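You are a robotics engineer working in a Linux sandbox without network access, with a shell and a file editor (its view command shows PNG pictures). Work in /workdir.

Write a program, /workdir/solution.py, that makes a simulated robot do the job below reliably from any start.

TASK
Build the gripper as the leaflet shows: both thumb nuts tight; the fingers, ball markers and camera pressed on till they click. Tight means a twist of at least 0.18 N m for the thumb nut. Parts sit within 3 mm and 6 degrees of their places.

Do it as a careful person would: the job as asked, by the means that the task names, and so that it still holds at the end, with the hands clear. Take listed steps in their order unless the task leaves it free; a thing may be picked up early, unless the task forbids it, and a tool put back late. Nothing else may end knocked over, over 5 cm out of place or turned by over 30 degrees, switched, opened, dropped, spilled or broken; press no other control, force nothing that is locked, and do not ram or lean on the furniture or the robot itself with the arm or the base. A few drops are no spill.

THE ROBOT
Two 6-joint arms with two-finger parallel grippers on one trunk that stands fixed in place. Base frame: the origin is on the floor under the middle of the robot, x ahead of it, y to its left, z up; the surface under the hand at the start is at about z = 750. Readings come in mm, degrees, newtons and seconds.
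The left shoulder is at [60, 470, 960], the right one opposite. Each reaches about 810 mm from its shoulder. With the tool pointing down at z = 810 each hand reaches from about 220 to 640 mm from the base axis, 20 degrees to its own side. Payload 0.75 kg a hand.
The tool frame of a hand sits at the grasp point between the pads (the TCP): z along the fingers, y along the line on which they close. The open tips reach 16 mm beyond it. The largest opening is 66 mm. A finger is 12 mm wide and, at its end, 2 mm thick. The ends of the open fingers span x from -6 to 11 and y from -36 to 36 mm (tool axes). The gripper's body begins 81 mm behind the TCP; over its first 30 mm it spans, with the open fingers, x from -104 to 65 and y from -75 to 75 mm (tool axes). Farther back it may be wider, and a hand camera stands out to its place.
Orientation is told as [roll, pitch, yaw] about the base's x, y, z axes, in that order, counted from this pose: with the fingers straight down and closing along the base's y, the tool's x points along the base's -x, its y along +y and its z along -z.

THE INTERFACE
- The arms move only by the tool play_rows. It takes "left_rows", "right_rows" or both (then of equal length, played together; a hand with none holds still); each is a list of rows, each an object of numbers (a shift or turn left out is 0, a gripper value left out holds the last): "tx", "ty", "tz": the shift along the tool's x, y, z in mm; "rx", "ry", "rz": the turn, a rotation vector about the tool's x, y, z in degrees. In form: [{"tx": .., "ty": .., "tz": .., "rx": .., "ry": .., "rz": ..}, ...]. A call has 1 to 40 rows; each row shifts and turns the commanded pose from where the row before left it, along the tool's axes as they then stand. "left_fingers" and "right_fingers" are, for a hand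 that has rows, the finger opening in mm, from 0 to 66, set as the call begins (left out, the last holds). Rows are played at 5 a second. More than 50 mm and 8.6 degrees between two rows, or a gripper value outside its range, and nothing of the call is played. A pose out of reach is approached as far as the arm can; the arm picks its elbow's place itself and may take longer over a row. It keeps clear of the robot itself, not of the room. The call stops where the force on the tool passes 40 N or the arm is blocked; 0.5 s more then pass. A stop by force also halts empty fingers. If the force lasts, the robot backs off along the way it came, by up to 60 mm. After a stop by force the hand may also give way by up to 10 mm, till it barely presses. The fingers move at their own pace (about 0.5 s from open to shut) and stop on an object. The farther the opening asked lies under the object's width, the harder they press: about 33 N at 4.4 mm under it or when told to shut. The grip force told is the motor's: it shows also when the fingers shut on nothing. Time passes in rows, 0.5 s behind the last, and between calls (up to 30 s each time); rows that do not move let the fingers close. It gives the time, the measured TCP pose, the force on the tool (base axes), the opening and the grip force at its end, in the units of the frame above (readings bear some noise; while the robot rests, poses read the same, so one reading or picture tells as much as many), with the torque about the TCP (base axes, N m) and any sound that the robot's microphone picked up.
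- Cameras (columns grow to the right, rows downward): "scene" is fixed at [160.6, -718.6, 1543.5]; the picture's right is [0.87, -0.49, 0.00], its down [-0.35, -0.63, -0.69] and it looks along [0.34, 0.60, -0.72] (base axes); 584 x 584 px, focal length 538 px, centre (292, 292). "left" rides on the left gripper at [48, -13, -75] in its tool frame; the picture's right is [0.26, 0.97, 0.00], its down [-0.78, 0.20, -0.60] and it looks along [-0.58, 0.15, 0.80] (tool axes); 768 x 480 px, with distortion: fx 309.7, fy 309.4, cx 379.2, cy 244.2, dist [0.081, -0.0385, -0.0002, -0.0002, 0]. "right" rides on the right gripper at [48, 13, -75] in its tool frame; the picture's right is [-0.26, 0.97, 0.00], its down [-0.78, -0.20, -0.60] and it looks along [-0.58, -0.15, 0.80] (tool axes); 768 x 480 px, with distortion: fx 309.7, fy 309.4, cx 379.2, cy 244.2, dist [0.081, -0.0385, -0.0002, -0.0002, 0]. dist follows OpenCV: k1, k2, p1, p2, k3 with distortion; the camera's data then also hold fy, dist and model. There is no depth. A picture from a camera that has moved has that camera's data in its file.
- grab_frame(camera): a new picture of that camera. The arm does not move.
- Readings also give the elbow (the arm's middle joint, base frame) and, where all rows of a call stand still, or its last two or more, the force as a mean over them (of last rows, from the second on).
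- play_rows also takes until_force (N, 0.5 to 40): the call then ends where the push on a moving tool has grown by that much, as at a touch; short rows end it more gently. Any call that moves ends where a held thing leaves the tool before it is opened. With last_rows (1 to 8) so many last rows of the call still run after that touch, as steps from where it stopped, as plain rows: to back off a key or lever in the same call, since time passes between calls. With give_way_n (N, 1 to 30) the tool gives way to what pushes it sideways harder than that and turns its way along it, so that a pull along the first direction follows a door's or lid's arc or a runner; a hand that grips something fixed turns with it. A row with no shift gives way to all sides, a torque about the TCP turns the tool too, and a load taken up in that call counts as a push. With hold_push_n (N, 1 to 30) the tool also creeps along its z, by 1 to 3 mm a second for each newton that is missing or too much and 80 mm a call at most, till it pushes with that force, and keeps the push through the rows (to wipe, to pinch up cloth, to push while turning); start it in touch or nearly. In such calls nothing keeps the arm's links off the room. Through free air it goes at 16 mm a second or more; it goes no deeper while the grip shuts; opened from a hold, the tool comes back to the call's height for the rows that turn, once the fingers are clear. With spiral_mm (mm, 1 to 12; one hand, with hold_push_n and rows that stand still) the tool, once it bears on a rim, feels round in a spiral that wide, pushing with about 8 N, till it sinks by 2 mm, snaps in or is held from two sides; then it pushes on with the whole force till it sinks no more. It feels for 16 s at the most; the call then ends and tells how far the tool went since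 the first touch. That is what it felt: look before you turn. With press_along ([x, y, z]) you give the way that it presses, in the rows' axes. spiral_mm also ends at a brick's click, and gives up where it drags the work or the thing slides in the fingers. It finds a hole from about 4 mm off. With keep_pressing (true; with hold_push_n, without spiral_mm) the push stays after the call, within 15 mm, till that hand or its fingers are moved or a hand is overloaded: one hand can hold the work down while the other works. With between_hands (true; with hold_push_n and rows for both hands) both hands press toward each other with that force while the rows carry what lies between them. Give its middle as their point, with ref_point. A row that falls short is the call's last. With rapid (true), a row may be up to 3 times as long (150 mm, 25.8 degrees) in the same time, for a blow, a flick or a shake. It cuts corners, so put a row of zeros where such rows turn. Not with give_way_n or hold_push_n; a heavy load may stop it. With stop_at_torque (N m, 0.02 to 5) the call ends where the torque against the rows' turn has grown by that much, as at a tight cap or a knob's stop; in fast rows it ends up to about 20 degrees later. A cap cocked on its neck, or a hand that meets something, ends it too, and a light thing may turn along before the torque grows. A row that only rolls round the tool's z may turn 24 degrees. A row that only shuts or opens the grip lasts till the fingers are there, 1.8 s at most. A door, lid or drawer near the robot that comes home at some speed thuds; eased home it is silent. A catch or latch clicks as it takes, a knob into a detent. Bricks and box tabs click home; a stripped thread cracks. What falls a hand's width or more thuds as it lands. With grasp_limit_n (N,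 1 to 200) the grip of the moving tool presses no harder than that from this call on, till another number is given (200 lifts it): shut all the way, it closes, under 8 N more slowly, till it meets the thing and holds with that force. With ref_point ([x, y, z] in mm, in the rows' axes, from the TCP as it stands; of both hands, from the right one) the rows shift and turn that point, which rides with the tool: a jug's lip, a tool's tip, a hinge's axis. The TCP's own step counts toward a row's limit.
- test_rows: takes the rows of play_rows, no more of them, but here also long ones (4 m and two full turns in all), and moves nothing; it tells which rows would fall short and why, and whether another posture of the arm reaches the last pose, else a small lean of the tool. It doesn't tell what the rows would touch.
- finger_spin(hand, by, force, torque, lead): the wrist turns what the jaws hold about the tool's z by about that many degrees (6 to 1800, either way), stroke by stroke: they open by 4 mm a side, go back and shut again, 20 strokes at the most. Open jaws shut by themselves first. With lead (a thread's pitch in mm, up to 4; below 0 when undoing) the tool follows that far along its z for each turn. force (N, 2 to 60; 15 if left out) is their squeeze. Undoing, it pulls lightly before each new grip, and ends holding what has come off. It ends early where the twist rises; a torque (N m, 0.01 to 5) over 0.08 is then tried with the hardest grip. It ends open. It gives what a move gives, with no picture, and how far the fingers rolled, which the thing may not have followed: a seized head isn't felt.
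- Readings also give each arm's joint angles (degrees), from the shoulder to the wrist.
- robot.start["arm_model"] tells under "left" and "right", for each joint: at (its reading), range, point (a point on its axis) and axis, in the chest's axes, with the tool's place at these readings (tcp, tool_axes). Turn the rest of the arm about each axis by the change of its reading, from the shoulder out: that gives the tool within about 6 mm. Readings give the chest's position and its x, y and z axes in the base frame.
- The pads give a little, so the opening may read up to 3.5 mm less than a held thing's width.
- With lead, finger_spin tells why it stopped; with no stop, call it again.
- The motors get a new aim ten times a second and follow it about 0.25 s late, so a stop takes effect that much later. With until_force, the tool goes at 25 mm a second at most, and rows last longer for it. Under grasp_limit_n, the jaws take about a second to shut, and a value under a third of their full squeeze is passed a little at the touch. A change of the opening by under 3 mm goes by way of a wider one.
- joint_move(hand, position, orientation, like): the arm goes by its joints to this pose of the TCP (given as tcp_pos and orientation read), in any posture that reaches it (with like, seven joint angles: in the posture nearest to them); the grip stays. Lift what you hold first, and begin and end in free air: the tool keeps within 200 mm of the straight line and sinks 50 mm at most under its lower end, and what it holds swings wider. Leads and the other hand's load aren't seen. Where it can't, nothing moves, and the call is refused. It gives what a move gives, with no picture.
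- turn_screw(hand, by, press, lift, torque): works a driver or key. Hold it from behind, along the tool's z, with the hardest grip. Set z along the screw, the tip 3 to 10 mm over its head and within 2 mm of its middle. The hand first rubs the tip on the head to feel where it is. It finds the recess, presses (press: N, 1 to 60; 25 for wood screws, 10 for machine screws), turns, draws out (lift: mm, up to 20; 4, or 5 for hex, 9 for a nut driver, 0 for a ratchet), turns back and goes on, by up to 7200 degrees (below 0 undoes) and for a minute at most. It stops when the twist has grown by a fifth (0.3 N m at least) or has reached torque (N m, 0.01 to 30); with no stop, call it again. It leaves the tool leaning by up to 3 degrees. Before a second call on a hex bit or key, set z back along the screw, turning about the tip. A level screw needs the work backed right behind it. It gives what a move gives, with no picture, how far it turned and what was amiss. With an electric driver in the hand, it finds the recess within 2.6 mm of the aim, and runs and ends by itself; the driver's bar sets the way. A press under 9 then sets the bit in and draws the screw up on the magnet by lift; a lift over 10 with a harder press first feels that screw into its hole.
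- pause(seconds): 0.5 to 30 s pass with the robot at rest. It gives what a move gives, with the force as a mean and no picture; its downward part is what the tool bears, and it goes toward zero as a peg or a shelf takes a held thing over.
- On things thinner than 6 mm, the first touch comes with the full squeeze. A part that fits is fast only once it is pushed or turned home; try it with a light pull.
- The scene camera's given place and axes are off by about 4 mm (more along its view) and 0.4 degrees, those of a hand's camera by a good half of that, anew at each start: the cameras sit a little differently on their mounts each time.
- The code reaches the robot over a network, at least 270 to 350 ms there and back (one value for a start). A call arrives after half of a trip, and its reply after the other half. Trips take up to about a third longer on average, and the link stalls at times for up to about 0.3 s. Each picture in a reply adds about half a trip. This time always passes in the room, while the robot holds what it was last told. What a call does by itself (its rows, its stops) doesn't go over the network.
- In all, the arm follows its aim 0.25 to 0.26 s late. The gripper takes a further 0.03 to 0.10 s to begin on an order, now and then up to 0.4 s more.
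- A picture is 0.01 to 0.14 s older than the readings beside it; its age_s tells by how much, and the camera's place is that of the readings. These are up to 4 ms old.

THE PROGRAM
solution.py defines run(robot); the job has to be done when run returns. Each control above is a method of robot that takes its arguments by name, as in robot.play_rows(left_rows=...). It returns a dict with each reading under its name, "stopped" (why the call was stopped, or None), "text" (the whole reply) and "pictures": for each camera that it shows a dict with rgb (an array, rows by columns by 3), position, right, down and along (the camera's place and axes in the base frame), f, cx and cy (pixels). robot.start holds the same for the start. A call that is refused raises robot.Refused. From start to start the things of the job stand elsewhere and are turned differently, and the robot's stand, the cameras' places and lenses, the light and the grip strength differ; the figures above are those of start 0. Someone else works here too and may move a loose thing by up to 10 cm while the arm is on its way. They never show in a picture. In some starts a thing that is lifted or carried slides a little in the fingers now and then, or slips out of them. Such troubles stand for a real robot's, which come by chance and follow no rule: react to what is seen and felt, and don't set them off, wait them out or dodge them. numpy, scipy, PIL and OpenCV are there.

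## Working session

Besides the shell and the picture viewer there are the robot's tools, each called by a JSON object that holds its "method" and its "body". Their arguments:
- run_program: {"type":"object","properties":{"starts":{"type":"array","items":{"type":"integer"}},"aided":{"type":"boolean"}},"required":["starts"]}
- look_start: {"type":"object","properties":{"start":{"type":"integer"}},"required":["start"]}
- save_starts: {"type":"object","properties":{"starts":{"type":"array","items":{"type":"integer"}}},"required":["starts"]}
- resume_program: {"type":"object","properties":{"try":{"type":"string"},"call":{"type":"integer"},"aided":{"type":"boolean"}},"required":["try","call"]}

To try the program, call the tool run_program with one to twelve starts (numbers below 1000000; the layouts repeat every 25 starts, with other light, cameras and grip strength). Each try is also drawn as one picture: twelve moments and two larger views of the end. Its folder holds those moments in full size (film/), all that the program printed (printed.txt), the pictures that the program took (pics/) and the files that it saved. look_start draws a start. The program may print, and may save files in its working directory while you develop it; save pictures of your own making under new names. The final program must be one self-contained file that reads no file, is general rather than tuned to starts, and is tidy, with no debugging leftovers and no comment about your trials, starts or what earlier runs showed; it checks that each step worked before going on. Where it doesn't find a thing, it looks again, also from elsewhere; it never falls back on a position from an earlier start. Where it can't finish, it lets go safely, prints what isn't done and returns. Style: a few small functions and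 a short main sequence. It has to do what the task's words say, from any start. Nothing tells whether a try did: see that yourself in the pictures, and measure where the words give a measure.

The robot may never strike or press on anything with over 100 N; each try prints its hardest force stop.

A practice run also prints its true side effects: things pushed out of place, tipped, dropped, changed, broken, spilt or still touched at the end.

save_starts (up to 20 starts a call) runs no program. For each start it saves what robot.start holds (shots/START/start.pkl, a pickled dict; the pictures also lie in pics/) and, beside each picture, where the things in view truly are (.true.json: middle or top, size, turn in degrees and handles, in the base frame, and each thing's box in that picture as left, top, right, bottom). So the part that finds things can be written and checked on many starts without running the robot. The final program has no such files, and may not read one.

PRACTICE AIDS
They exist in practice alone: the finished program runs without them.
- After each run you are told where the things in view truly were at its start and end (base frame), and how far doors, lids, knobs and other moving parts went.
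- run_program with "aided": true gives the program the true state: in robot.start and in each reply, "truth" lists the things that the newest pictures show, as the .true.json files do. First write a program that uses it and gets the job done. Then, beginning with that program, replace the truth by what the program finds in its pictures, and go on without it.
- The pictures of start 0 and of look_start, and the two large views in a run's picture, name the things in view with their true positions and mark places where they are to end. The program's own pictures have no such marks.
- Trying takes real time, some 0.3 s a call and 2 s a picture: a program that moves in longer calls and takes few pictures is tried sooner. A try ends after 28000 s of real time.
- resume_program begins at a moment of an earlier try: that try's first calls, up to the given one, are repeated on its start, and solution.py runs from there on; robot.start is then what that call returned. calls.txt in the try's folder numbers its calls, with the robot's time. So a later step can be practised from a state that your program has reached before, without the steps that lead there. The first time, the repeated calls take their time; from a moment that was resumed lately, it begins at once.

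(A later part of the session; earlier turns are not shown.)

View /workdir/runs/031_start420/film.png

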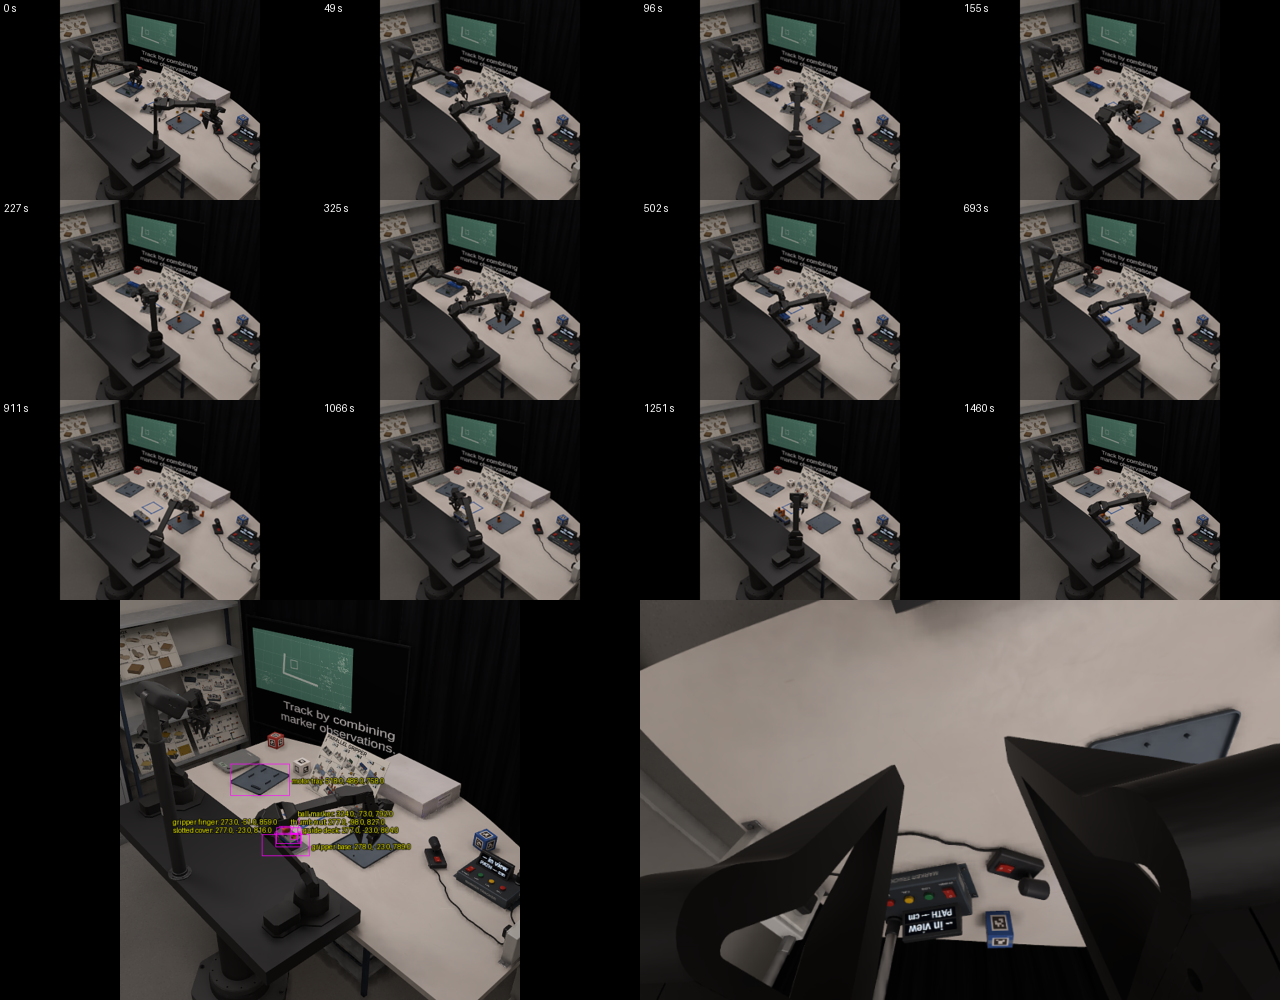

